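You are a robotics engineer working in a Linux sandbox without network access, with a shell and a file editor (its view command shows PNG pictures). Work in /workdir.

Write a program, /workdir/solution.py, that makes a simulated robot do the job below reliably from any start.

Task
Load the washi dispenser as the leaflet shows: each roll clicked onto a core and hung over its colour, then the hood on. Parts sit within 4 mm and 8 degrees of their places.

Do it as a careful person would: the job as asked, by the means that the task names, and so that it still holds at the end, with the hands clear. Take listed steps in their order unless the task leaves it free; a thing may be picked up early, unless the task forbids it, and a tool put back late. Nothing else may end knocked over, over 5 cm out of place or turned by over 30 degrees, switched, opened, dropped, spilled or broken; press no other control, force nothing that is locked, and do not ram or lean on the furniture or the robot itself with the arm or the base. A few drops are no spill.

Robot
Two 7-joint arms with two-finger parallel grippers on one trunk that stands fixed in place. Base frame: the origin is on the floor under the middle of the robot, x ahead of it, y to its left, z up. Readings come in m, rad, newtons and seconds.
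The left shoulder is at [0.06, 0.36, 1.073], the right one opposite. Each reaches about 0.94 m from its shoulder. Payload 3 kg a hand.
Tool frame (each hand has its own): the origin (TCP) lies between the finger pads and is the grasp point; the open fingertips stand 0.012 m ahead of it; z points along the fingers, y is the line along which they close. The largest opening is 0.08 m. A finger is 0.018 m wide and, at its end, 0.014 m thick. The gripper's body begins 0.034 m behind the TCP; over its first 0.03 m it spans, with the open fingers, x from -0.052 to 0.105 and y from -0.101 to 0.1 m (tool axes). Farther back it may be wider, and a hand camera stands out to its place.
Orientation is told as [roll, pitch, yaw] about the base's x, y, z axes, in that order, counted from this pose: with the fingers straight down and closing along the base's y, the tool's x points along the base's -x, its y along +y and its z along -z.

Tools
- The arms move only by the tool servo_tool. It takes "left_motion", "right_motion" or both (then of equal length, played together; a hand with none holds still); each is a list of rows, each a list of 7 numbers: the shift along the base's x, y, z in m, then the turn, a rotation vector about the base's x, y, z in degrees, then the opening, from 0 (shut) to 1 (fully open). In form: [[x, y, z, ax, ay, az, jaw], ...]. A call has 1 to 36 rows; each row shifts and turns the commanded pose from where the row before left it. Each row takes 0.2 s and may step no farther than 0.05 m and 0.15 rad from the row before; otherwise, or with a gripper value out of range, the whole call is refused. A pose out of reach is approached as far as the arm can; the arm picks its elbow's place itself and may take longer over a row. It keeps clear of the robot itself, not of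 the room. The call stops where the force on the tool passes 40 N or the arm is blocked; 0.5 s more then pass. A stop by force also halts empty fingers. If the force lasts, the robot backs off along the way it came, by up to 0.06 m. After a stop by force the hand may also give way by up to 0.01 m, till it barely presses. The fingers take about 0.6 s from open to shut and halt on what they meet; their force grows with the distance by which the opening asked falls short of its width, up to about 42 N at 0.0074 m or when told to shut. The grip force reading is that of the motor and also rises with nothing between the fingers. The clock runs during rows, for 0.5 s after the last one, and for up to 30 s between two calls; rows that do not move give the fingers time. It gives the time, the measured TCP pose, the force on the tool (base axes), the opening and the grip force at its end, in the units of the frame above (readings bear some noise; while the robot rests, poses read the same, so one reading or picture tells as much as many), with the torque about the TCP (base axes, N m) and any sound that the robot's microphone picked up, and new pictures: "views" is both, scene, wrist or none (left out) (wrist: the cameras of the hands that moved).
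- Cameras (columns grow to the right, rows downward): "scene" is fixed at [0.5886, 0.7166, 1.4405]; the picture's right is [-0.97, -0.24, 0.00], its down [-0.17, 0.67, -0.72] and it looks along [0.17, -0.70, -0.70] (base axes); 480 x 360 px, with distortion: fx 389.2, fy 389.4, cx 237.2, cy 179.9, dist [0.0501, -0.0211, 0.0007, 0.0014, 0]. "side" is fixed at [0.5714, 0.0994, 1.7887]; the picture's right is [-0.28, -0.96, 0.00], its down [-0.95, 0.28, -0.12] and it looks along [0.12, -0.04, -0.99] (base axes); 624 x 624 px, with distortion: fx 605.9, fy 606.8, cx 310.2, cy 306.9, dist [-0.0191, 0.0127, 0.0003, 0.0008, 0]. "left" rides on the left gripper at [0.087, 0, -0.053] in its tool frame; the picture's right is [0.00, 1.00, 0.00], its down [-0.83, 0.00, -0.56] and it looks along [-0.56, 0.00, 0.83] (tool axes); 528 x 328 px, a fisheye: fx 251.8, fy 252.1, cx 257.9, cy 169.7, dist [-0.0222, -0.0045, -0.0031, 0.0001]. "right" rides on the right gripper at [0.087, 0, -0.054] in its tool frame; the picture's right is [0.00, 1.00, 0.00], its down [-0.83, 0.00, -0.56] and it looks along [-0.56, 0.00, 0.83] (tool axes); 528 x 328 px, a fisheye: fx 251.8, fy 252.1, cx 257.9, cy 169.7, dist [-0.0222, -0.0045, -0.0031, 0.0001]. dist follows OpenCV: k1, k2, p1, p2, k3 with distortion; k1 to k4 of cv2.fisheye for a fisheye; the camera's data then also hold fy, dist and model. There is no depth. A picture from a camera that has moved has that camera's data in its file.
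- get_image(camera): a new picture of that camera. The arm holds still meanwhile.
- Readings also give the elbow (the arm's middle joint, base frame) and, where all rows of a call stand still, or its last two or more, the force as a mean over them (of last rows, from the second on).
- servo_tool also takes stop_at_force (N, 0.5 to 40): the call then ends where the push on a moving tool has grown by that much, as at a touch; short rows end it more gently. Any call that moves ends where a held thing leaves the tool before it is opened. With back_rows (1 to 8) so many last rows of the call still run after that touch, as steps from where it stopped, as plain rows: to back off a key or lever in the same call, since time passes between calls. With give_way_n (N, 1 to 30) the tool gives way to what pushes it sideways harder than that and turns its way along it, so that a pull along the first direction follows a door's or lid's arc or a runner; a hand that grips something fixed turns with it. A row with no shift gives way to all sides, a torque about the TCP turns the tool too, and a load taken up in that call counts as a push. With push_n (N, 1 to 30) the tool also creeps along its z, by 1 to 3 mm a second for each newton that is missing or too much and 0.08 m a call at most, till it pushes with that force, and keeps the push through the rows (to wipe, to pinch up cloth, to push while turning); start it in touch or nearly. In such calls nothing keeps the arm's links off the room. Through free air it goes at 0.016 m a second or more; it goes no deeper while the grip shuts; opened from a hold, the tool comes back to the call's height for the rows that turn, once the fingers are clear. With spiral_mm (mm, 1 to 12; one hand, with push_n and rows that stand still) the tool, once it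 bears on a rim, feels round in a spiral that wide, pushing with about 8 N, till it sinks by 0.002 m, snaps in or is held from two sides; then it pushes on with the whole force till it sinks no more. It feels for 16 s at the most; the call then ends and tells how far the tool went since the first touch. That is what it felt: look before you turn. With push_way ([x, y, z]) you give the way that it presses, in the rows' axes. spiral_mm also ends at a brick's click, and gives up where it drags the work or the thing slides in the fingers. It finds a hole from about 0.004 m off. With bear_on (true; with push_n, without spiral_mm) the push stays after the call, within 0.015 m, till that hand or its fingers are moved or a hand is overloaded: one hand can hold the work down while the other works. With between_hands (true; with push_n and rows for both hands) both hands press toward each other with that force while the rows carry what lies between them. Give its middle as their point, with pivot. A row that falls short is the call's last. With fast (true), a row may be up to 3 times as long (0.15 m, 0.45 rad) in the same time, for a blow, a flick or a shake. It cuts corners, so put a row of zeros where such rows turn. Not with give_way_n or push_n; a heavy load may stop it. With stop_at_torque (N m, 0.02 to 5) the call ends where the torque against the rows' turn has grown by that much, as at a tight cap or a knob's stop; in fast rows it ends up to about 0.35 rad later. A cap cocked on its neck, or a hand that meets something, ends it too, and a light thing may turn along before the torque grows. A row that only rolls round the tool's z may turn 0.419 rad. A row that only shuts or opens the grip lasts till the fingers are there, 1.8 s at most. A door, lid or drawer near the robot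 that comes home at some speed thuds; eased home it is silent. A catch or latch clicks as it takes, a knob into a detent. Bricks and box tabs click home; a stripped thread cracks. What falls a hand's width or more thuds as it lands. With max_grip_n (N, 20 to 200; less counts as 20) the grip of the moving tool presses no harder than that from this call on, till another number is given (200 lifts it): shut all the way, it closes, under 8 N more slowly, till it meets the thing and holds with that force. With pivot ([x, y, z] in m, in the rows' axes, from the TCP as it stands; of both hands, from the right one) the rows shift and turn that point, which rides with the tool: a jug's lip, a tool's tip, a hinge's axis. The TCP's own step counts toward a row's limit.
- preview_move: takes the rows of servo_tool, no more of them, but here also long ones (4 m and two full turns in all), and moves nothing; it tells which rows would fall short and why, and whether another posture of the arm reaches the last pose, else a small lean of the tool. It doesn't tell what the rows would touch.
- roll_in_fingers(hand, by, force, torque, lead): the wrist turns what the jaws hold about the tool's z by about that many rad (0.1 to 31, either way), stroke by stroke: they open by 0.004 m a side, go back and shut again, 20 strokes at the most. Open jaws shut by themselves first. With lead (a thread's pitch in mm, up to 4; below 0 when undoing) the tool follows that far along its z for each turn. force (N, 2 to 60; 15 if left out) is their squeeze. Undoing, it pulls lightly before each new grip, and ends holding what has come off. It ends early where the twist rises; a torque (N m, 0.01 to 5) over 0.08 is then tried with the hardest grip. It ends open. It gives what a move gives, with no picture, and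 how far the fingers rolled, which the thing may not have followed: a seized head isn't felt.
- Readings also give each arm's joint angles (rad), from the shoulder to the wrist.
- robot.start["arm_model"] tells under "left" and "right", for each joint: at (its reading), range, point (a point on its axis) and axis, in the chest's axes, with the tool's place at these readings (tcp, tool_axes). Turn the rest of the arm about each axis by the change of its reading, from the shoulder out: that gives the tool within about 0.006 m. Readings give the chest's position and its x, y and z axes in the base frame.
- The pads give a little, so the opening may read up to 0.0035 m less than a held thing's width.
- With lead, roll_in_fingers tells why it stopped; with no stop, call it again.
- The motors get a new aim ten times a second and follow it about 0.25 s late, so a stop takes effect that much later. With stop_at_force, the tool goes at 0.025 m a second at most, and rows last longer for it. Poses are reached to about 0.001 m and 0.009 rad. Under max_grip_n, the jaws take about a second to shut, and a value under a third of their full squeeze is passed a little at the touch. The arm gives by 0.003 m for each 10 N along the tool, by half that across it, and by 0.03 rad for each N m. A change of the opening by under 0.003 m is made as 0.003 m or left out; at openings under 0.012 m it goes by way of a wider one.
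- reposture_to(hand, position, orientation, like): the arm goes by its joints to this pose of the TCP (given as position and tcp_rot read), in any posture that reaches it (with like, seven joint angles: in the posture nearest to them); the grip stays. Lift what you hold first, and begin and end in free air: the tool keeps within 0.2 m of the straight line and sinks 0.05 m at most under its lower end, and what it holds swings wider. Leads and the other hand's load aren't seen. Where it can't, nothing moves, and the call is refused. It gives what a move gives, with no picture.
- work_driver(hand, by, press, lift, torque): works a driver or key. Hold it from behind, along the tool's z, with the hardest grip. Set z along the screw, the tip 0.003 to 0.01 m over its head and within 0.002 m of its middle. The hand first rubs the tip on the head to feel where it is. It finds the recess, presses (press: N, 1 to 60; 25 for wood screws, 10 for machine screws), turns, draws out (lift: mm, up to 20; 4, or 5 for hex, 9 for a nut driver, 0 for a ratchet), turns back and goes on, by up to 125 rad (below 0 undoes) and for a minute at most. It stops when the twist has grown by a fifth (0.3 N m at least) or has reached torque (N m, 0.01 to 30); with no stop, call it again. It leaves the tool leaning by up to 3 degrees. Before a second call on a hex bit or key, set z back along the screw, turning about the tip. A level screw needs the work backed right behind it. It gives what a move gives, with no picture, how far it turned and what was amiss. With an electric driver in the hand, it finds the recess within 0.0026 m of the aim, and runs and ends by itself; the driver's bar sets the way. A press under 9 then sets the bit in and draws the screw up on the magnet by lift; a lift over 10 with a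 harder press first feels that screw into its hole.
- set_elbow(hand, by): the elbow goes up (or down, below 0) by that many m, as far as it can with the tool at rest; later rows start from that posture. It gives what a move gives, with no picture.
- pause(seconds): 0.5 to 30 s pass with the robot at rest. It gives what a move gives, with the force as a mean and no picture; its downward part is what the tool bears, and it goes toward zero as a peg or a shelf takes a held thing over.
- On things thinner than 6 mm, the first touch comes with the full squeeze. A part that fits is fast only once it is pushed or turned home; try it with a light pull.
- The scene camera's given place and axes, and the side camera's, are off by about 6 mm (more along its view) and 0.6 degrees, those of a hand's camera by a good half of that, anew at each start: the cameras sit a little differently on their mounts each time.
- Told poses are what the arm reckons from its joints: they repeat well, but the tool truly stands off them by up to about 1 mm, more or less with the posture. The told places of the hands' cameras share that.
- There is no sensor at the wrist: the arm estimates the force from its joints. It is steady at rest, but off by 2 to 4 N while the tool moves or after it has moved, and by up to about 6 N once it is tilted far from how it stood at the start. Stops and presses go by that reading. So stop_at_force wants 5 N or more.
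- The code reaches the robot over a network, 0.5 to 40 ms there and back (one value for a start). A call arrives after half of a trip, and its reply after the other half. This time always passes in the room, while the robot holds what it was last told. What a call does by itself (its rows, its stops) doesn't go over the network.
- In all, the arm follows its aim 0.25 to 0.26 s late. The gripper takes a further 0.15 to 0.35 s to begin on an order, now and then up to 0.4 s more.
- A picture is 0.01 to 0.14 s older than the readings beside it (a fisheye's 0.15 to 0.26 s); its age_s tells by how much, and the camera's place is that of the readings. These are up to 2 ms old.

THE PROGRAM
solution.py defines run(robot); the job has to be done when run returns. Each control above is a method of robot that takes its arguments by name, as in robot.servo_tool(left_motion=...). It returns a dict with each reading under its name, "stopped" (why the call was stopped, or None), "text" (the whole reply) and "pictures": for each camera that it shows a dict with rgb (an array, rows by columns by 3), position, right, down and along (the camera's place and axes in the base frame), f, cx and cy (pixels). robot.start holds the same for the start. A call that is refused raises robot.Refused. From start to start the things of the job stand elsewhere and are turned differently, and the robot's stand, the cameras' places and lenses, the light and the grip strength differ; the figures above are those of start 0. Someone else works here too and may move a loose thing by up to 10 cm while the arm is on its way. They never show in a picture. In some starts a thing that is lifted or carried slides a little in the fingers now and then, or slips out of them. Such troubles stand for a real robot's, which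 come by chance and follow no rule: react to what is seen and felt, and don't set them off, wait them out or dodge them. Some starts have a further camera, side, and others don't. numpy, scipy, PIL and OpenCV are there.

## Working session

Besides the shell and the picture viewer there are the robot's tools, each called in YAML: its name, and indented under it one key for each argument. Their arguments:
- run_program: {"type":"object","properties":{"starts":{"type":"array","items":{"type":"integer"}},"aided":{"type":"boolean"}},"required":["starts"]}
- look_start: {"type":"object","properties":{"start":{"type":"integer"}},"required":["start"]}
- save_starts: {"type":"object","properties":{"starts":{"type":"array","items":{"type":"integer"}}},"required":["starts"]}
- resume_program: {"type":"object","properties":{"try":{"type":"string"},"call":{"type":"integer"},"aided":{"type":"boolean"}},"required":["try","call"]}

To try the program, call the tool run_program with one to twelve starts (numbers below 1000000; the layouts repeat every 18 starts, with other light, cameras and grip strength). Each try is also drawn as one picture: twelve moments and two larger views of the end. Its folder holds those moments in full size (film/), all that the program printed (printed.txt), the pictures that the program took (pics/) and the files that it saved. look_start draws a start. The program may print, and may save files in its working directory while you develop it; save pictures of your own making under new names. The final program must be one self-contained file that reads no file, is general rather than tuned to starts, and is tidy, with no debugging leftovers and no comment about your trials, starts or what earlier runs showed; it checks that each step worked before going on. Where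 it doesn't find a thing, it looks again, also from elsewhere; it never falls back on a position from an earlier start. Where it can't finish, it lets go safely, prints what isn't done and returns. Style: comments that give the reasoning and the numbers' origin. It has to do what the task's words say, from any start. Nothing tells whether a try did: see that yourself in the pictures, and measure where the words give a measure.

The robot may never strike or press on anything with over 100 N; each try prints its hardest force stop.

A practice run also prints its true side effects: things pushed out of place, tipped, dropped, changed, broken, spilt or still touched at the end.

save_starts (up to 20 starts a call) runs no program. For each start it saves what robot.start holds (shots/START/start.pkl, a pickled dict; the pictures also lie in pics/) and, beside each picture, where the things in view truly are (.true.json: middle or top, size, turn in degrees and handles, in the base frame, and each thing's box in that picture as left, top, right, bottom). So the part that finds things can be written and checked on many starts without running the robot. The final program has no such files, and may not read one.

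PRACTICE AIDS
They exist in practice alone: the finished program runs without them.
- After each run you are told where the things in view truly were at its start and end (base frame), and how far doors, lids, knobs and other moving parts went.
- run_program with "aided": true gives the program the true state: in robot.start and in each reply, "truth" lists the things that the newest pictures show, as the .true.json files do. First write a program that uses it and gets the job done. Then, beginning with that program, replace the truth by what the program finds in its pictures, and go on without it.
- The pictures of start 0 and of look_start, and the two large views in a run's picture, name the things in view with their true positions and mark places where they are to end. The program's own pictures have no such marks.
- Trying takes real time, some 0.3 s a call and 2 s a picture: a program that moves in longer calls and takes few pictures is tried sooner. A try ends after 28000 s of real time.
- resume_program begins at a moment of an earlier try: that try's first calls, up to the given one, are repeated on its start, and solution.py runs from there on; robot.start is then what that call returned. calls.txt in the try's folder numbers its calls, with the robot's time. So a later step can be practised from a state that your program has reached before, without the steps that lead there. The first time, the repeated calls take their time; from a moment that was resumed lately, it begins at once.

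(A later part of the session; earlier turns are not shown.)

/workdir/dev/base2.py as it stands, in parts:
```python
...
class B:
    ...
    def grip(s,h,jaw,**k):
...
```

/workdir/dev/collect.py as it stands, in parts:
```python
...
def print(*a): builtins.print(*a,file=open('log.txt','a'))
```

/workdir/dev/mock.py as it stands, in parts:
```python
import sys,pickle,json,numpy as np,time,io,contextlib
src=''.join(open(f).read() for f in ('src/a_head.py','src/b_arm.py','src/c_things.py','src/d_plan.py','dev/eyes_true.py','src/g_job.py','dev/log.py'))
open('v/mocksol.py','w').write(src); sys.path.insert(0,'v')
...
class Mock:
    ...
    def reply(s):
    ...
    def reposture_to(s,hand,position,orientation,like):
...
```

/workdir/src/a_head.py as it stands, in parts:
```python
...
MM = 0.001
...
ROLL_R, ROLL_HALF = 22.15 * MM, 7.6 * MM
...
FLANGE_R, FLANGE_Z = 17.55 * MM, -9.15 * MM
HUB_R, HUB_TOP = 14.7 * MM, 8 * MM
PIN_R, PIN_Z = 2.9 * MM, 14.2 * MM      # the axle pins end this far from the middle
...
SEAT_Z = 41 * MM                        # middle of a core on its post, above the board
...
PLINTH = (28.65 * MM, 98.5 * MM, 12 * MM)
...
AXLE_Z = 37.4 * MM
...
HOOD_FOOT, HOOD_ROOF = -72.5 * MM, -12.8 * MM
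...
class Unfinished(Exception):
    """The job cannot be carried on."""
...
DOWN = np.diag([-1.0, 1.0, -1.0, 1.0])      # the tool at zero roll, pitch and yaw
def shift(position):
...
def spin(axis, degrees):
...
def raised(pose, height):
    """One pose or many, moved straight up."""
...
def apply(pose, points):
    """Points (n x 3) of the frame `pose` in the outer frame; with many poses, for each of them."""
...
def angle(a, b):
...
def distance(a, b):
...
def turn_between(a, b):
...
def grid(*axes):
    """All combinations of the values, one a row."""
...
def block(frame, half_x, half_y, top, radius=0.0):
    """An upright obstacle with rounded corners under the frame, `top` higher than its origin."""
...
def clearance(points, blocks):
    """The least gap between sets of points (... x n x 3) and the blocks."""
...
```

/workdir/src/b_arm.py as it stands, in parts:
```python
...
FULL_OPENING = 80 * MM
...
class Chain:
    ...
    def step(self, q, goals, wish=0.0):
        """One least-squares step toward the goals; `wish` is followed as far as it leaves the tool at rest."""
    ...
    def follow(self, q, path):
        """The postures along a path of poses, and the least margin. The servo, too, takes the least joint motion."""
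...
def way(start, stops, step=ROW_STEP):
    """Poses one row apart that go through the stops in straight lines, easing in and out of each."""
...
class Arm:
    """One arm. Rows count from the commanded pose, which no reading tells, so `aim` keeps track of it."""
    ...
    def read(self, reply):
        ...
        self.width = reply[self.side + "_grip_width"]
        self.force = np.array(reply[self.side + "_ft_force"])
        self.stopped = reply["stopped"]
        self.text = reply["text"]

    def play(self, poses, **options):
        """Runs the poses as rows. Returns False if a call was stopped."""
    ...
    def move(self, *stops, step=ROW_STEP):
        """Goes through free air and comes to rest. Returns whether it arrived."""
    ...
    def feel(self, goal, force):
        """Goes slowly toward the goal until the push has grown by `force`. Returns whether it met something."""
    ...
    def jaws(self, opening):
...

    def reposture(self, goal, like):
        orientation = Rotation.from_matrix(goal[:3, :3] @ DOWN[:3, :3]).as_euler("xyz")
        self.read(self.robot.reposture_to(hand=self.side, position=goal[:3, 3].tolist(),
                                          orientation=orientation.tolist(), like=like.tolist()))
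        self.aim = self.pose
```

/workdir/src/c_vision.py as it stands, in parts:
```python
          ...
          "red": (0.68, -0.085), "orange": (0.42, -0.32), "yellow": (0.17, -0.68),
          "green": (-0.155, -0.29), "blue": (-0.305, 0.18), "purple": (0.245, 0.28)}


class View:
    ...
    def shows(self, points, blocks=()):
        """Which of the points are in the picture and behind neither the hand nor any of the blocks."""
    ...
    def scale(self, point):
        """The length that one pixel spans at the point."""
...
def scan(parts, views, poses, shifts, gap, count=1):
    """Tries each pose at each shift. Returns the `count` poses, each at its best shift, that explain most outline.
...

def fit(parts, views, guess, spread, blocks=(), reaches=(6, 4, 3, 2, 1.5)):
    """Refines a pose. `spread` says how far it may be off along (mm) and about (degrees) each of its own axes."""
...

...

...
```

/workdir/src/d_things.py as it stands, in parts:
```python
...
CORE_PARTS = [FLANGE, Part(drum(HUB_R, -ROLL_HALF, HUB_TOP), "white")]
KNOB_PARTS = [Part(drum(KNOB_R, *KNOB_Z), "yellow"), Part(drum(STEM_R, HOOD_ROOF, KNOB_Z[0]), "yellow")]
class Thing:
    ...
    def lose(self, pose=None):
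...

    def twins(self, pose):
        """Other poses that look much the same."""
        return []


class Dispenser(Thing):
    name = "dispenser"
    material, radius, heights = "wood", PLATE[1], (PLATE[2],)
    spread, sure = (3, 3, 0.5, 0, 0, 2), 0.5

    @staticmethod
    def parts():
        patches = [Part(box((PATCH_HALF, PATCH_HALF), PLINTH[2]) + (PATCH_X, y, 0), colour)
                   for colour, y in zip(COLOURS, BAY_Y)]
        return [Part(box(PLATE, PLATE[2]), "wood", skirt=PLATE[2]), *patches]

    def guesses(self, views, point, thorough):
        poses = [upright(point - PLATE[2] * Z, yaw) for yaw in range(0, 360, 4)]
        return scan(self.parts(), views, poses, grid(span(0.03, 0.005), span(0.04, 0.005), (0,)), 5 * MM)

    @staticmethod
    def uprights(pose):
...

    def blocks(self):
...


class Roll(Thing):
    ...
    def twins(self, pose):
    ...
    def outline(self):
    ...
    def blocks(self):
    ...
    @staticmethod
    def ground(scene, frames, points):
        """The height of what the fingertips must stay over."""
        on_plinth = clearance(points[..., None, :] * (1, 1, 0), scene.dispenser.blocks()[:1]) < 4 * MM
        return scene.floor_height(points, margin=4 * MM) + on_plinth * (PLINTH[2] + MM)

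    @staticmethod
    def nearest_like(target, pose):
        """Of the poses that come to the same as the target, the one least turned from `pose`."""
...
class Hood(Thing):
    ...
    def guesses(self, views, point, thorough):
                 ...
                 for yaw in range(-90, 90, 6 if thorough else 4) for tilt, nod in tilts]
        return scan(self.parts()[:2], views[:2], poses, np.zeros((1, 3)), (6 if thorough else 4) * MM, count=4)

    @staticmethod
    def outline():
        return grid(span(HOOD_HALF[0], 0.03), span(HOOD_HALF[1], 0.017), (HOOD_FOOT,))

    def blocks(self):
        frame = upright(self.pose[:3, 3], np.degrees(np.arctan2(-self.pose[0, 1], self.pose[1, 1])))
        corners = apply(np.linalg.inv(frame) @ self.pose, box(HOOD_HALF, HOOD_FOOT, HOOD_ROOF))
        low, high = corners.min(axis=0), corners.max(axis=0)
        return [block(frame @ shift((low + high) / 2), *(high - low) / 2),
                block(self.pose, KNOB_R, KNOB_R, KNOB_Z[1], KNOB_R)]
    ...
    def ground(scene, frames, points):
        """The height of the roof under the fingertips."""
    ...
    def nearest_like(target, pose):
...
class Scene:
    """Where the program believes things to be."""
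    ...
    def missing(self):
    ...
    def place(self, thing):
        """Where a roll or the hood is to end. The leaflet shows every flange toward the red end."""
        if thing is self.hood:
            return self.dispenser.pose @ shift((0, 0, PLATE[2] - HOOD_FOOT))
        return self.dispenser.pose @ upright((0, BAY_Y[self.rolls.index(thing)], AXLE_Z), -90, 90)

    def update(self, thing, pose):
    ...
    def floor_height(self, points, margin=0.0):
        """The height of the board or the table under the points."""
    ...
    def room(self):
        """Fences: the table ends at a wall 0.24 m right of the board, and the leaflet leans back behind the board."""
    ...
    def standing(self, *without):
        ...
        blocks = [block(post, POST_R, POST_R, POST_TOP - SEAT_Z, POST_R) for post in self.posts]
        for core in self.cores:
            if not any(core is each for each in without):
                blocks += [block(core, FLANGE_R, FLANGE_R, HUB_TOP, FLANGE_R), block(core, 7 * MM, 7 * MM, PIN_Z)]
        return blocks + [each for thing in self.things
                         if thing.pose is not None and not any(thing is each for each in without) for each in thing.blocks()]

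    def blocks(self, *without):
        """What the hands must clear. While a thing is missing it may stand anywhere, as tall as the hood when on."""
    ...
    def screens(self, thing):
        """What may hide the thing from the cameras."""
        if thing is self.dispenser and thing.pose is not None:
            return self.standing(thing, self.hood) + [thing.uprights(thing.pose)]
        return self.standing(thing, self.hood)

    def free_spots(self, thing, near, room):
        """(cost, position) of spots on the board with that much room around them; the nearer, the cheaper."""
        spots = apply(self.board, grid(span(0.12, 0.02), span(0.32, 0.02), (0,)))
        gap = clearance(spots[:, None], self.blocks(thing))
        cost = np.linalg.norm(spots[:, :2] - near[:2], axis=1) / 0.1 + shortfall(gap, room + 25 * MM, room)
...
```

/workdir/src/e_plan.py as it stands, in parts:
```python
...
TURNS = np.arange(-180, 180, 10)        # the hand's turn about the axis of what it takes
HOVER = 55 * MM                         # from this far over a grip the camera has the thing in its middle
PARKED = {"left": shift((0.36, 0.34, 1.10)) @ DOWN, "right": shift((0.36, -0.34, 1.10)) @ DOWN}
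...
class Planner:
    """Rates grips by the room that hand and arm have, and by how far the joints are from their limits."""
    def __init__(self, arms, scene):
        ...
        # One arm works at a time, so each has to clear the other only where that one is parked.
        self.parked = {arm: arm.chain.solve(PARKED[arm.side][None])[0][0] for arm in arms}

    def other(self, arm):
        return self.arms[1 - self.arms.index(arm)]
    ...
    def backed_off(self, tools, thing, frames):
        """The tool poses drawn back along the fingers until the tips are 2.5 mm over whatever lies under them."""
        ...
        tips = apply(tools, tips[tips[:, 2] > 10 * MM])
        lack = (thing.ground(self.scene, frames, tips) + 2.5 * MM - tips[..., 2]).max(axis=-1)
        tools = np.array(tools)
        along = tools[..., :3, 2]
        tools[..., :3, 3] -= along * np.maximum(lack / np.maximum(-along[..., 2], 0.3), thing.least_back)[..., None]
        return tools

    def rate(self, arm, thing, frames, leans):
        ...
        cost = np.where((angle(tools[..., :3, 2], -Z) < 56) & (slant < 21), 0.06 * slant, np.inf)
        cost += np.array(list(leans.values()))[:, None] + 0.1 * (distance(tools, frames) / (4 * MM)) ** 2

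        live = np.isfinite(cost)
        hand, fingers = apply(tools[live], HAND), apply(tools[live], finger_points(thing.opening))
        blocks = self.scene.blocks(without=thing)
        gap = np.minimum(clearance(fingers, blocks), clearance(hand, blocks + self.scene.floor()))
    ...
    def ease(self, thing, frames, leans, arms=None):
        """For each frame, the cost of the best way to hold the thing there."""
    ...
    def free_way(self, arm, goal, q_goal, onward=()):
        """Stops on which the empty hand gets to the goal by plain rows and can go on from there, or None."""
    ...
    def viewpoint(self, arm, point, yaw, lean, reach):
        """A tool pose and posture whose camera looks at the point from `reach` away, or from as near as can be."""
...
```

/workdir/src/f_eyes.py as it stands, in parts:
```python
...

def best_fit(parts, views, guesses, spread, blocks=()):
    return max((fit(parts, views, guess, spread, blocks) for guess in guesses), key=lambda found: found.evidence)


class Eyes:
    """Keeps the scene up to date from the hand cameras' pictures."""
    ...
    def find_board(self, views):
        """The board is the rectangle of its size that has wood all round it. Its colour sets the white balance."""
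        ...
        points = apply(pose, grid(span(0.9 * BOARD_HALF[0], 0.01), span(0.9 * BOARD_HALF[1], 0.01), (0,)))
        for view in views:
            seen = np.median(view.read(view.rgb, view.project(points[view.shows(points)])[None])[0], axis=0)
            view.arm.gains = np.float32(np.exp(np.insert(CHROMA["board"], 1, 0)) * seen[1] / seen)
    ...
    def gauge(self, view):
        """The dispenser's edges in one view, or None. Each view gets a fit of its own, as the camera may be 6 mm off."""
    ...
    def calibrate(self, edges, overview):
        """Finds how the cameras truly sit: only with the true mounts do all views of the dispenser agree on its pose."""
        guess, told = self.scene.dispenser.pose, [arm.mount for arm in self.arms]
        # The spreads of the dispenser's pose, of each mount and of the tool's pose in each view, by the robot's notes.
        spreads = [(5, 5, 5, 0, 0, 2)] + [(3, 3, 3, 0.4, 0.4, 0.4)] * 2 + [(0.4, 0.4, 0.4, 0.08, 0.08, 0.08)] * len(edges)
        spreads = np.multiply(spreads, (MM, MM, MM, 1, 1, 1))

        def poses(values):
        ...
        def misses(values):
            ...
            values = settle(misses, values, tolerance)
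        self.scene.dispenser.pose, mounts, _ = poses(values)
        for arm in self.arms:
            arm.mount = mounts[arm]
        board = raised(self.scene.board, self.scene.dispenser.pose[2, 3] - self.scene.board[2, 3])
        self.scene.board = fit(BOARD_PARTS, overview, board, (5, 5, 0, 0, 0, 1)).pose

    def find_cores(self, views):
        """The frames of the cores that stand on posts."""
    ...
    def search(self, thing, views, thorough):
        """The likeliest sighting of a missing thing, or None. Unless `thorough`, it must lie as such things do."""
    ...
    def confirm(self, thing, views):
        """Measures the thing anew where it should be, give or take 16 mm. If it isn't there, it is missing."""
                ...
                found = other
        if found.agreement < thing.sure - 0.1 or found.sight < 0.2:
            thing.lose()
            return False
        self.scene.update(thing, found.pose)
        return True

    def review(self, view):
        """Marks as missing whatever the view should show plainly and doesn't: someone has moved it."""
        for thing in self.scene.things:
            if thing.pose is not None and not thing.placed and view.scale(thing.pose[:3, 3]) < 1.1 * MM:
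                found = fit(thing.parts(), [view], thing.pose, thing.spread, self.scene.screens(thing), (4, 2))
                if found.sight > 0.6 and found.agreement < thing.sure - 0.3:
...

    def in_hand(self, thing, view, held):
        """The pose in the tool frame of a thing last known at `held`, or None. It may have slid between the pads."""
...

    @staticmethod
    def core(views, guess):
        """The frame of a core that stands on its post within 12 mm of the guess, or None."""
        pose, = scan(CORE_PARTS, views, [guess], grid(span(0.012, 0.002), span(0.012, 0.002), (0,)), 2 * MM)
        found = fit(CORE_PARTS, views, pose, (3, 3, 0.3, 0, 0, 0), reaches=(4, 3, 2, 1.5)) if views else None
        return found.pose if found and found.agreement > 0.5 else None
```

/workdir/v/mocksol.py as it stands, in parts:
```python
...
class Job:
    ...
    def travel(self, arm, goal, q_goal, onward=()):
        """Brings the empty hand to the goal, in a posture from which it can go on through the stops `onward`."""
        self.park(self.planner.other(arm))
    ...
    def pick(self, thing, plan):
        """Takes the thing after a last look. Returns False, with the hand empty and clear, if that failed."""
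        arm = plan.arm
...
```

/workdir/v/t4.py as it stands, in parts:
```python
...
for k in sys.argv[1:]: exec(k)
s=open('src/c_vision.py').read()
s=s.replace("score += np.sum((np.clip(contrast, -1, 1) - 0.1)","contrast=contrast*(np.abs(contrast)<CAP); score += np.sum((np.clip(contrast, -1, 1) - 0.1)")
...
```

```bash
cd /workdir && mkdir -p v/bak2 && cp src/*.py v/bak2/ && python - <<'E'
import re
def sub(path, old, new, count=1):
    s=open(path).read(); assert s.count(old)>=1,(path,old); assert count!=1 or s.count(old)==1,(path,old,s.count(old)); open(path,'w').write(s.replace(old,new))
# ---- vision
s=open('src/c_vision.py').read().rstrip('\n')+'''


def best_fit(parts, views, guesses, spread, blocks=(), reaches=WIDE):
    return max((fit(parts, views, guess, spread, blocks, reaches) for guess in guesses), key=lambda found: found.evidence)


'''
s=s.replace("blocks=(), reaches=(6, 4, 3, 2, 1.5)):","blocks=(), reaches=WIDE):")
s=s.replace('''"purple": (0.245, 0.28)}
''','''"purple": (0.245, 0.28)}
WIDE, NARROW = (6, 4, 3, 2, 1.5), (3, 2, 1.5)       # how many pixels off an edge is sought, round by round
''')
open('src/c_vision.py','w').write(s)
sub('src/f_eyes.py','''def best_fit(parts, views, guesses, spread, blocks=()):
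    return max((fit(parts, views, guess, spread, blocks) for guess in guesses), key=lambda found: found.evidence)


''','')
# ---- things
D='src/d_things.py'
sub(D,'''    def twins(self, pose):
        return [pose @ spin(X, 180)] if self.cored else []
''','''    def twins(self, pose):
        # Which side the flange is on is known from the post, until the roll has once gone missing.
        return [pose @ spin(X, 180)] if self.cored and self.last is not None else []

    def in_hand(self, view, held):
        """The pads centre a roll and square it up; it can only slide and turn in their plane."""
        parts = self.parts(view.width)
        guess = view.tool @ shift(held[:3, 3] * (1, 0, 1)) @ spin(Y, np.degrees(np.arctan2(held[0, 2], held[2, 2])))
        shifts = grid(span(0.014, 0.002), (0,), span(0.014, 0.002)) @ view.tool[:3, :3].T
        others = scan(parts, [view], [guess @ spin(Y, turn) for turn in span(24, 4)], shifts, 1.5 * MM, count=4)
        found = best_fit(parts, [view], [guess, *others], self.spread)
        view.cover(apply(found.pose, parts[0].corners))
        return found
''')
sub(D,'''    def ground(scene, frames, points):
        """The height of what the fingertips must stay over."""
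        on_plinth = clearance(points[..., None, :] * (1, 1, 0), scene.dispenser.blocks()[:1]) < 4 * MM
        return scene.floor_height(points, margin=4 * MM) + on_plinth * (PLINTH[2] + MM)
''','''    def over_ground(scene, frames, points):
        """How high the points are over what the fingertips must not touch, and which way is up."""
        on_plinth = clearance(points[..., None, :] * (1, 1, 0), scene.dispenser.blocks()[:1]) < 4 * MM
        return points[..., 2] - scene.floor_height(points, margin=4 * MM) - on_plinth * (PLINTH[2] + MM), Z
''')
sub(D,'''    def ground(scene, frames, points):
        """The height of the roof under the fingertips."""
        normal, roof = frames[..., None, :3, 2], apply(frames, np.array([[0, 0, HOOD_ROOF]]))
        return points[..., 2] - np.sum((points - roof) * normal, axis=-1) / normal[..., 2]
''','''    def over_ground(scene, frames, points):
        """Here it is the roof that lies under the fingertips."""
        return apply(np.linalg.inv(frames), points)[..., 2] - HOOD_ROOF, frames[..., :3, 2]
''')
sub(D,'''    def guesses(self, views, point, thorough):
        knob, = scan(KNOB_PARTS, views, [shift(point)], grid(*[span(0.012, 0.002)] * 3), 2 * MM)
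        knob = fit(KNOB_PARTS, views, knob, (3, 3, 3, 0, 0, 0))
        if knob.agreement < 0.3:
''','''    @staticmethod
    def knob(views, point):
        pose, = scan(KNOB_PARTS, views, [shift(point)], grid(*[span(0.012, 0.002)] * 3), 2 * MM)
        return fit(KNOB_PARTS, views, pose, (3, 3, 3, 0, 0, 0))

    def guesses(self, views, point, thorough):
        knob = self.knob(views, point)
        if knob.agreement < 0.3:
''')
sub(D,'''(6 if thorough else 4) * MM, count=4)
''','''(6 if thorough else 4) * MM, count=4)

    def in_hand(self, view, held):
        """What lies behind the clear walls has stronger edges than they have, so only two motions are looked for:
        the knob sliding down between the pads, and the hood swinging about them."""
        guess, = scan(KNOB_PARTS, [view], [view.tool @ held], grid((0,), (0,), np.arange(-12, 3) * MM), 1.5 * MM)
        guess = fit(KNOB_PARTS, [view], guess, (0.4, 0.4, 2, 0, 0, 0), reaches=NARROW).pose
        swings = [guess @ spin(held[1, :3], swing) for swing in span(4, 0.5)]
        others = scan(self.parts(), [view], swings, np.zeros((1, 3)), MM, count=2)
        return best_fit(self.parts(), [view], [guess, *others], (0.6, 0.6, 0.6, 0.4, 0.6, 0.4), reaches=NARROW)
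''')
sub(D,"spread, sure = (3, 3, 0.5, 0, 0, 2), 0.5","spread, sure = (3, 3, 0.3, 0, 0, 2), 0.5")
sub(D,'''        for core in self.cores:
            if not any(core is each for each in without):
                blocks += [block(core, FLANGE_R, FLANGE_R, HUB_TOP, FLANGE_R), block(core, 7 * MM, 7 * MM, PIN_Z)]
        return blocks + [each for thing in self.things
                         if thing.pose is not None and not any(thing is each for each in without) for each in thing.blocks()]
''','''        for core in self.cores:
            blocks += [block(core, FLANGE_R, FLANGE_R, HUB_TOP, FLANGE_R), block(core, 7 * MM, 7 * MM, PIN_Z)]
        for thing in self.things:
            if thing.pose is not None and thing not in without:
                blocks += thing.blocks()
        return blocks
''')
sub(D,'''        if thing is self.dispenser and thing.pose is not None:
''','''        if thing is self.hood:
            return []       # it is taller than all else, and a wall hidden here and there does no harm
        if thing is self.dispenser and thing.pose is not None:
''')
s=open(D).read().rstrip('\n')+'\n\n\n'; open(D,'w').write(s)
# ---- planner
P='src/e_plan.py'
sub(P,'blocks(without=thing)','blocks(thing)',2)
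sub(P,'''        lack = (thing.ground(self.scene, frames, tips) + 2.5 * MM - tips[..., 2]).max(axis=-1)
        tools = np.array(tools)
        along = tools[..., :3, 2]
        tools[..., :3, 3] -= along * np.maximum(lack / np.maximum(-along[..., 2], 0.3), thing.least_back)[..., None]
        return tools
''','''        heights, up = thing.over_ground(self.scene, frames, tips)
        tools = np.array(tools)
        along = tools[..., :3, 2]
        back = (2.5 * MM - heights.min(axis=-1)) / np.maximum(-np.sum(along * up, axis=-1), 0.3)
        tools[..., :3, 3] -= along * np.maximum(back, thing.least_back)[..., None]
        return tools
''')
sub(P,'''0.1 * (distance(tools, frames) / (4 * MM)) ** 2
''','''0.1 * (distance(tools, frames) / (4 * MM)) ** 2
        cost += thing.turn_cost * np.sin(np.radians(TURNS)) ** 2
        for failed in self.failed[arm]:
            cost += 3 * (distance(tools, failed) < 15 * MM) * (turn_between(tools, failed) < 18)
''')
sub(P,'''[None])[0][0] for arm in arms}
''','''[None])[0][0] for arm in arms}
        self.failed = {arm: [] for arm in arms}     # tool poses where something went wrong, so that others are tried
''')
# ---- arm
A='src/b_arm.py'
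sub(A,'''    def reposture(self, goal, like):
        orientation = Rotation.from_matrix(goal[:3, :3] @ DOWN[:3, :3]).as_euler("xyz")
        self.read(self.robot.reposture_to(hand=self.side, position=goal[:3, 3].tolist(),
                                          orientation=orientation.tolist(), like=like.tolist()))
        self.aim = self.pose
''','''    def reposture(self, goal, like):
        """Goes by the joints, into the posture nearest to `like`. Returns whether it arrived."""
        orientation = Rotation.from_matrix(goal[:3, :3] @ DOWN[:3, :3]).as_euler("xyz")
        try:
            self.read(self.robot.reposture_to(hand=self.side, position=goal[:3, 3].tolist(),
                                              orientation=orientation.tolist(), like=like.tolist()))
        except self.robot.Refused:
            return False
        self.aim = self.pose
        return not self.stopped
''')
sub(A,'''        self.force = np.array(reply[self.side + "_ft_force"])
''','')
# ---- eyes
F='src/f_eyes.py'
s=open(F).read()
a=s.index('    def in_hand(self'); s=s[:a]+'''    @staticmethod
    def core(views, guess):
        """The frame of a core that stands on its post within 12 mm of the guess, or None."""
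        if not views:
            return None
        pose, = scan(CORE_PARTS, views, [guess], grid(span(0.012, 0.002), span(0.012, 0.002), (0,)), 2 * MM)
        found = fit(CORE_PARTS, views, pose, (3, 3, 0.3, 0, 0, 0), reaches=WIDE[1:])
        return found.pose if found.agreement > 0.5 else None


'''
open(F,'w').write(s)
sub(F,'''        if found.agreement < thing.sure - 0.1 or found.sight < 0.2:
            thing.lose()
            return False
        self.scene.update(thing, found.pose)
        return True
''','''        if found.sight < 0.15:
            return True         # too little of it is in sight to say anything new
        if found.agreement < thing.sure - 0.1:
            thing.lose()
            return False
        self.scene.update(thing, found.pose)
        return True
''')
sub(F,'''        """Finds how the cameras truly sit: only with the true mounts do all views of the dispenser agree on its pose."""
''','''        """Finds how the cameras truly sit: only with the true mounts do all views of the dispenser agree on its pose.

        Returns False if they can't be made to agree, as when the dispenser was moved between them.
        """
''')
sub(F,'''        self.scene.dispenser.pose, mounts, _ = poses(values)
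''','''        hits = np.split(np.abs(misses(values)) < 1.2, np.cumsum([len(each.points) for each in edges[:-1]]))
        if min(each.mean() for each in hits) < 0.6:
            return False
        self.scene.dispenser.pose, mounts, _ = poses(values)
''')
sub(F,'''(5, 5, 0, 0, 0, 1)).pose
''','''(5, 5, 0, 0, 0, 1)).pose
        return True
''')
sub(F,'''        for view in views:
            seen = np.median(''','''        if not all(view.shows(points).any() for view in views):
            return False
        for view in views:
            seen = np.median(''')
E
cat > src/g_job.py <<'E'
# ---------------------------------------------------------------------------------------------------------------------
# The job
# ---------------------------------------------------------------------------------------------------------------------
# Angles between the fingers and a thing's axis, and what each costs. A lean buys reach but leaves less pad on the rim.
FROM_ABOVE = {0: 0, -12: 0.6, 12: 0.6, -24: 1.6, 24: 1.6, -33: 3, -45: 6, 45: 6}
ACROSS = {side * (90 + lean): cost for side in (-1, 1) for lean, cost in ((0, 0), (-10, 1), (10, 1), (-20, 3), (20, 3))}
HALF_WAY = {-45: 0, -38: 1, 45: 1.5, 54: 1.5, -54: 1.5, -135: 1, -126: 1.5, 135: 1, 126: 1.5, -90: 3, 90: 3}
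EITHER_END = {**FROM_ABOVE, **{lean + 180: cost for lean, cost in FROM_ABOVE.items()}}
CARRY_STEP = 30 * MM        # 0.15 m/s with something in the hand
HIGH = 0.19                 # over the board: a move by the joints may sink 0.05 m, and the hood on is 0.09 m tall
# Where to aim, try by try, in the dispenser's axes: twice where the picture says, then 2 mm (the play) around that.
SECOND_TRIES = np.array([(0, 0, 0), (0, 0, 0), (2, 0, 0), (-2, 0, 0), (0, 2, 0), (0, -2, 0)]) * MM


class Dropped(Exception):
    """The hand has lost what it held."""


class Job:
    def __init__(self, robot):
        self.arms = [Arm(robot, "left"), Arm(robot, "right")]
        self.scene = Scene()
        self.eyes = Eyes(robot, self.arms, self.scene)
        self.planner = Planner(self.arms, self.scene)

    def do(self):
        """Takes one step after another, each chosen by how things stand. Without trouble there are about 25."""
        self.survey()
        for _ in range(100):
            waiting = [roll for roll in self.scene.rolls if not roll.placed]
            if self.scene.missing():
                self.find(self.scene.missing()[0])
            elif waiting:
                # They go in the leaflet's order; only a roll that no grip can get at waits for the others to make room.
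                if not any(self.advance(roll) for roll in waiting):
                    raise Unfinished(f"no grip gets at the {waiting[0].name}")
            elif not self.scene.hood.placed:
                self.cover()
            else:
                return
        raise Unfinished("too many steps went wrong")

    # -- getting about --------------------------------------------------------------------------------------------

    def high(self, pose):
        return raised(pose, max(0, self.scene.board[2, 3] + HIGH - pose[2, 3]))

    def travel(self, arm, goal, q_goal, onward=()):
        """Brings the empty hand to the goal, in a posture from which it can go on through the stops `onward`."""
        self.park(self.planner.other(arm))
        stops = self.planner.free_way(arm, goal, q_goal, onward)
        if stops is not None:
            return arm.move(*stops)
        arm.move(self.high(arm.aim))
        q_high = arm.chain.follow(q_goal, way(goal, [self.high(goal)]))[0][-1]
        return arm.reposture(self.high(goal), q_high) and arm.move(goal)

    def park(self, arm):
        if distance(arm.aim, PARKED[arm.side]) > 0.02:
            arm.move(self.high(arm.aim))
            if not arm.reposture(PARKED[arm.side], self.planner.parked[arm]):
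                arm.move(PARKED[arm.side])

    def look(self, point, yaw, lean, reach, arms=None):
        """A view of the point from the given side, as a list that is empty if no arm has a pose for it."""
        choices = []
        for arm in arms or self.arms:
            cost, tool, q = self.planner.viewpoint(arm, point, yaw, lean, reach)
            choices.append((cost + (distance(arm.aim, PARKED[arm.side]) < 0.02), arm, tool, q))     # rather the one at work
        cost, arm, tool, q = min(choices, key=lambda choice: choice[0])
        return [self.eyes.view(arm)] if np.isfinite(cost) and self.travel(arm, tool, q) else []

    def look_around(self, point, arms=None):
        """Views from two sides, 70 degrees apart, which tell depth as one cannot."""
        return self.look(point, -35, 0, 0.2, arms) + self.look(point, 35, 0, 0.2, arms)

    # -- finding things -------------------------------------------------------------------------------------------

    def survey(self):
        scene = self.scene
        for x, y, z, lean in ((0.5, 0.2, 1.12, 15), (0.45, 0.22, 1.18, 5), (0.58, 0.22, 1.1, 25)):
            for arm, side in zip(self.arms, (1, -1)):
                arm.opening = FULL_OPENING
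                arm.move(shift((x, side * y, z)) @ spin(Y, lean) @ DOWN)
            views = self.calibrate([self.eyes.view(arm) for arm in self.arms])
            if views:
                break
        else:
            raise Unfinished("the board with the dispenser was not found")

        cores = self.eyes.find_cores(views)
        for y, yaw in grid((0.24, 0.1, -0.1, -0.26), (0, -50)):
            if len(cores) < len(scene.rolls):
                views += self.look(apply(scene.board, np.array([[0, y, SEAT_Z]]))[0], yaw, 15, 0.24)
                cores = self.eyes.find_cores(views)
        scene.cores, scene.posts = cores, list(cores)

        for thing in scene.missing():
            found = self.eyes.search(thing, views, thorough=False)
            if found:
                thing.pose = found.pose
                if found.agreement < thing.sure - 0.1:
                    thing.lose()

    def calibrate(self, overview):
        """Shows each camera its half of the table, and the dispenser from all sides. Returns the views, or None."""
        scene = self.scene
        found = self.eyes.find_board(overview) and self.eyes.search(scene.dispenser, overview, thorough=False)
        if not found or found.agreement < 0.3:
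            return None
        scene.dispenser.pose = found.pose
        views, edges = [], []
        for arm, side, places in zip(self.arms, (1, -1), ((0.26, 0.04), (-0.38, -0.17))):
            for y in places:
                views += self.look(apply(scene.board, np.array([[0.045, y, 0]]))[0], 0, 15, 0.3, [arm])
            own = []
            for yaw, lean in ((30, 35), (-10, -22), (-70, -10), (-90, 30), (-40, 10), (10, 5), (50, 0)):
                if len(own) < 4:
                    for view in self.look(found.pose[:3, 3], side * yaw, lean, 0.22, [arm]):
                        views.append(view)
                        own += filter(None, [self.eyes.gauge(view)])
            if len(own) < 3:
                return None
            edges += own
        return views if self.eyes.calibrate(edges, overview) else None

    def find(self, thing):
        """Looks for a missing thing, first around where it was and then all over the table, until it is sure."""
        board = self.scene.board
        places = [(point, 0, 0.3) for point in apply(board, grid((0.1, -0.1), (0, -0.22, -0.44, 0.22, 0.44), (0,)))]
        places += [(point, yaw, 0.25) for point, _, _ in places for yaw in (-60, 60)]
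        if thing.last is not None:
            places[:0] = [(np.append(thing.last[:2], board[2, 3]), yaw, 0.26) for yaw in (0, -50, 50)]
        for point, yaw, reach in places:
            views = self.look(point, yaw, 15, reach)
            found = views and self.eyes.search(thing, views, thorough=True)
            if found and found.agreement > thing.sure - 0.25:
                # Only close pictures taken after that one count, since the thing may still have been on the move.
                views = self.look_around(found.pose[:3, 3])
                found = views and self.eyes.search(thing, views, thorough=True)
                if found and found.agreement > thing.sure - 0.1:
                    self.scene.update(thing, found.pose)
                    return
        raise Unfinished(f"the {thing.name} was not found")

    # -- what every move of a thing shares ------------------------------------------------------------------------

    def pick(self, thing, plan, views):
        """Takes the thing after a last look. Returns False, with the hand empty and clear, if that failed."""
        arm, planned = plan.arm, thing.pose
        hover = raised(plan.take, HOVER)
        arm.opening = thing.opening
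        if self.travel(arm, hover, arm.chain.follow(plan.q, way(plan.take, [hover]))[0][-1], [plan.take, *plan.stops()]):
            view = self.eyes.view(arm)
            if self.eyes.confirm(thing, [view, *views]):
                self.eyes.review(view, but=thing)
            # The plan holds as long as the change is within the room that it left around the hand.
            if self.scene.missing() or distance(planned, thing.pose) > 4 * MM:
                return False
            frame = thing.nearest_like(thing.pose, planned)
            if turn_between(frame, planned) > 6:
                return False
            take = self.planner.backed_off(frame @ plan.grip @ shift(-plan.grip[:3, 3] @ plan.grip[:3, :3]), thing, frame)
            if arm.move(raised(take, 25 * MM)) and not arm.feel(take, 12):
                arm.jaws(0)
                if abs(arm.width - thing.width) < 6 * MM:
                    plan.take, plan.grip = take, np.linalg.inv(frame) @ arm.pose
                    return True
                self.open(arm, thing.opening)
            arm.move(hover)
        self.planner.failed[arm].append(plan.take)
        return False

    @staticmethod
    def open(arm, opening):
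        """Opens in two stages, so that the thing comes to rest between the pads before they leave it."""
        arm.jaws(min(arm.width + 3 * MM, opening))
        arm.jaws(opening)

    @staticmethod
    def check_grip(thing, arm):
        if "left the tool" in (arm.stopped or "") or abs(arm.width - thing.width) > 8 * MM:
            raise Dropped

    def carry(self, thing, arm, *stops):
        arrived = arm.move(*stops, step=CARRY_STEP)
        self.check_grip(thing, arm)
        return arrived

    def lower(self, thing, arm, put, near):
        """Lowers the held thing, by feel from `near` over its place. Returns how far over its place it came to rest."""
        if self.carry(thing, arm, raised(put, near)):
            arm.feel(raised(put, -4 * MM), 6)
            self.check_grip(thing, arm)
        return arm.pose[2, 3] - put[2, 3]

    def bring(self, thing, plan, aim, near, slack, fasten=None, views=()):
        """Takes the thing, sets it on its target and lets go. Returns whether it got there.

        `aim` finds the target in a view from over it. The thing is there when it comes to rest no more than `slack`
        too high and `fasten`, if given, has worked. Where that fails, the thing goes back to where it came from.
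        """
        if not self.pick(thing, plan, views):
            return False
        arm, held = plan.arm, np.linalg.inv(plan.grip)
        axes = self.scene.dispenser.pose[:3, :3]
        done = False
        try:
            stops = [*plan.stops()[:2], raised(plan.put, thing.hover)]
            for offset in SECOND_TRIES:
                if not self.carry(thing, arm, *stops):
                    break
                view = self.eyes.view(arm)
                found = thing.in_hand(view, held)
                if found.agreement > thing.sure - 0.2:
                    held = np.linalg.inv(view.tool) @ found.pose
                target = aim(view)
                if target is None:
                    break
                put = shift(axes @ offset) @ thing.nearest_like(target, plan.put @ held) @ np.linalg.inv(held)
                if turn_between(put, plan.put) > 20:
                    break       # it has turned in the fingers by more than the plan left room for
                done = self.lower(thing, arm, put, near) < slack and (fasten is None or fasten(arm, put))
                if done:
                    break
                stops = [raised(arm.aim, put[2, 3] + thing.hover - arm.aim[2, 3])]
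            if not done:
                self.planner.failed[arm].append(plan.put)
                put = shift(thing.pose[:3, 3] - (plan.take @ held)[:3, 3]) @ plan.take
                self.carry(thing, arm, *(raised(pose, plan.height - pose[2, 3]) for pose in (arm.aim, put)))
                self.lower(thing, arm, put, 25 * MM)
            thing.pose = arm.pose @ held
        except Dropped:
            done = False
            thing.lose(arm.pose)
        self.open(arm, thing.opening)
        arm.move(raised(arm.aim, HOVER))
        return done

    def set_down(self, roll, plan):
        self.bring(roll, plan, lambda view: plan.target, near=12 * MM, slack=5 * MM)

    def over_dispenser(self, thing, view):
        """The place of a roll or the hood, from a new measure of the dispenser; None if that has gone."""
        return self.scene.place(thing) if self.eyes.confirm(self.scene.dispenser, [view]) else None

    # -- the rolls ------------------------------------------------------------------------------------------------

    def advance(self, roll):
        """Tries the roll's next step. Returns False, having done nothing, if there is no way to."""
        if roll.cored:
            return self.hang(roll) or self.stand(roll) or self.shift_aside(roll, EITHER_END, HALF_WAY, self.arms)
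        if not self.scene.cores:
            raise Unfinished(f"there is no core for the {roll.name}")
        # The best core is the one that is easiest to take again, and of equals the one with the shortest way.
        cores = np.array(self.scene.cores)
        costs = self.planner.ease(roll, cores, HALF_WAY) + distance(cores, self.scene.dispenser.pose) / 0.1
        for index in np.argsort(costs):
            pressers = [arm for arm in self.arms if self.planner.ease(roll, cores[[index]], FROM_ABOVE, [arm])[0] < 6]
            if not pressers:
                continue
            # A roll that is awkward for the arm that reaches the core is first laid where that arm has it easy.
            if (self.planner.ease(roll, [roll.pose], FROM_ABOVE, pressers)[0] > 4
                    and self.shift_aside(roll, FROM_ABOVE, FROM_ABOVE, pressers)):
                return True
            plan = self.planner.plan(roll, FROM_ABOVE, [(0, cores[index])])
            if plan:
                self.give_core(roll, plan, index)
                return True
        return False

    def shift_aside(self, roll, leans, next_leans, next_arms):
        """Lays the roll flat on a free spot where the next grip is easy."""
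        lying = spin(X, 180 * (roll.pose[2, 2] < 0 and roll.cored))
        lying = raised(lying, -apply(lying, roll.outline())[:, 2].min())
        spots = [(cost, shift(spot) @ lying) for cost, spot in self.scene.free_spots(roll, roll.pose[:3, 3], 45 * MM)]
        plan = self.planner.plan(roll, leans, spots,
                                 lambda frames: 2 * self.planner.ease(roll, frames, next_leans, next_arms))
        if plan is None or distance(plan.target, roll.pose) < 15 * MM:
            return False
        self.set_down(roll, plan)
        return True

    def give_core(self, roll, plan, index):
        def click(arm, put):
            """Presses harder and harder until the click is heard; the arm gives 3 mm for each 10 N."""
            heard = arm.text
            for force in (23, 28, 33, 37):
                if "snap" not in heard:
                    arm.feel(raised(put, -17 * MM), force)
                    self.check_grip(roll, arm)
                    heard = arm.text
                    arm.play(way(arm.aim, [put]))
            return "snap" in heard

        core = self.scene.cores[index]
        if self.bring(roll, plan, lambda view: self.eyes.core([view], core), near=22 * MM, slack=5 * MM, fasten=click):
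            roll.cored, roll.last = True, None
            del self.scene.cores[index]

    def stand(self, roll):
        """Stands the roll on its rim near its bay, turned so that it is easy to hang."""
        bay = self.scene.place(roll)
        hangers = [arm for arm in self.arms if np.isfinite(self.planner.ease(roll, [bay], ACROSS, [arm])[0])]
        targets = [(cost + abs(yaw) / 45, shift(spot + ROLL_R * Z) @ spin(Z, yaw) @ shift(-bay[:3, 3]) @ bay)
                   for cost, spot in self.scene.free_spots(roll, bay[:3, 3], 40 * MM) for yaw in range(-135, 181, 45)]
        plan = hangers and self.planner.plan(roll, HALF_WAY, targets,
                                             lambda frames: self.planner.ease(roll, frames, ACROSS, hangers))
        if plan:
            self.set_down(roll, plan)
        return bool(plan)

    def hang(self, roll):
        plan = self.planner.plan(roll, ACROSS, [(0, self.scene.place(roll))])
        if plan and self.bring(roll, plan, lambda view: self.over_dispenser(roll, view), near=36 * MM, slack=3 * MM):
            self.check_hung([roll], [self.eyes.view(plan.arm)])
        return bool(plan)

    def check_hung(self, rolls, views):
        """Holds the rolls against their bays, with 1 mm and 2 degrees less than the task allows for what is mismeasured."""
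        if self.eyes.confirm(self.scene.dispenser, views):
            for roll in rolls:
                bay = self.scene.place(roll)
                roll.placed = (self.eyes.confirm(roll, views) and distance(roll.pose, bay) < 3 * MM
                               and angle(roll.pose[:3, 2], bay[:3, 2]) < 6)

    # -- the hood -------------------------------------------------------------------------------------------------

    def cover(self):
        scene, hood = self.scene, self.scene.hood
        if distance(hood.pose, scene.place(hood)) > 0.03:       # else it is on, but badly, and veils the rolls
            self.check_hung(scene.rolls, self.look_around(scene.dispenser.pose[:3, 3] + AXLE_Z * Z))
            if scene.missing() or not all(roll.placed for roll in scene.rolls):
                return
        views = self.look_around(hood.pose[:3, 3] - 0.04 * Z)
        if not self.eyes.confirm(hood, views):
            return
        plan = self.planner.plan(hood, FROM_ABOVE, [(0, scene.place(hood))])
        if plan is None:
            raise Unfinished("no grip gets at the hood")
        # The plinth is 5 mm high, so a hood that stops half of that too high stands on it and not around it.
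        if self.bring(hood, plan, lambda view: self.over_dispenser(hood, view), hood.hover, 2.5 * MM, views=views):
            seat = scene.place(hood)[:3, 3]
            knob = hood.knob(self.look_around(seat - 0.02 * Z), seat)
            # With one wall on the plinth the knob would be 2.5 mm too high, and the lean would put it 7 mm aside.
            miss = knob.pose[:3, 3] - seat
            hood.placed = knob.agreement > 0.3 and np.hypot(*miss[:2]) < 4 * MM and abs(miss[2]) < 2 * MM

    # -- the end --------------------------------------------------------------------------------------------------

    def withdraw(self):
        """Sets down what a hand may still hold, and brings both hands clear."""
        for arm in self.arms if self.scene.board is not None else ():
            if arm.opening == 0:
                arm.feel(raised(arm.aim, self.scene.board[2, 3] + 15 * MM - arm.aim[2, 3]), 6)
                self.open(arm, Roll.opening)
            self.park(arm)


def run(robot):
    job = Job(robot)
    try:
        job.do()
    except (Unfinished, robot.Refused) as reason:
        undone = [thing.name for thing in (*job.scene.rolls, job.scene.hood) if not thing.placed]
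        print(f"Not finished: {reason}. Not in place: {', '.join(undone)}.")
    finally:
        job.withdraw()
E
python - <<'E'
p='/workdir/src/f_eyes.py'; s=open(p).read()
s=s.replace('def review(self, view):','def review(self, view, but):')
s=s.replace('''            if thing.pose is not None and not thing.placed and view.scale(thing.pose[:3, 3]) < 1.1 * MM:
''','''            if thing is not but and not thing.placed and view.scale(thing.pose[:3, 3]) < 1.1 * MM:
''')
open(p,'w').write(s)
E
cat runs/009_start32/printed.txt | tail -5; tail -5 runs/009_start32/log.txt; grep -h "left the tool" runs/006*/printed.txt runs/005*/printed.txt | head -5
```

```text
    ~~~~~~~~~~~~~~~~~~~~^^^^^^^^^^
  File "solution.py", line 639, in find_board
    c=s.known['loading board']['centre']; s.scene.board=shift((c[0],c[1],0.749))
      ~~~~~~~^^^^^^^^^^^^^^^^^
KeyError: 'loading board'
     play left 5  aim [0.5  0.2  1.12] err [-0.4  0.1  0.7] F [ 0.3  0.8 -0.1] w 0.0802 ["left joints allow a turn about the tool's z of: [3.84, -1.745]"]
     play right 1  aim [ 0.4556 -0.2498  1.0325] err [ 0.  -0.1  0. ] F [0.2 0.3 0.2] w 0.0802 ["right joints allow a turn about the tool's z of: [2.618, -4.712]"]
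     play right 6  aim [ 0.5  -0.2   1.12] err [-0.4  0.2 -0.2] F [-1.3 -1.2 -0.3] w 0.0802 ["right joints allow a turn about the tool's z of: [1.745, -3.84]"]
view 1 survey__do left [0.4996 0.2001 1.1207] w 0.0802
view 2 survey__do right [ 0.4996 -0.1998  1.1198] w 0.0802
     play right 16  aim [ 0.66  -0.145  0.812] err [  1.5 -17.9  -0.3] F [-1.2 -0.6  1. ] w 0.0 ["right joints allow a turn about the tool's z of: [3.142, -3.665]", 'stopped in row 13 (right hand): the held thing left the tool; the commanded pose is now th']
     play right 38  aim [ 0.69   -0.0971  0.8211] err [-111.4  323.4   40.1] F [-3.   2.6  1.2] w 0.0 ["right joints allow a turn about the tool's z of: [2.269, -5.061]", 'stopped in row 14 (right hand): the held thing left the tool; the commanded pose is now th']
     play right 32  aim [0.54   0.2941 0.8471] err [ 1.149e+02 -3.431e+02 -3.000e-01] F [ 0.1 -1.   0.2] w 0.0 ["right joints allow a turn about the tool's z of: [3.665, -3.142]", 'stopped in row 14 (right hand): the held thing left the tool; the commanded pose is now th']
```

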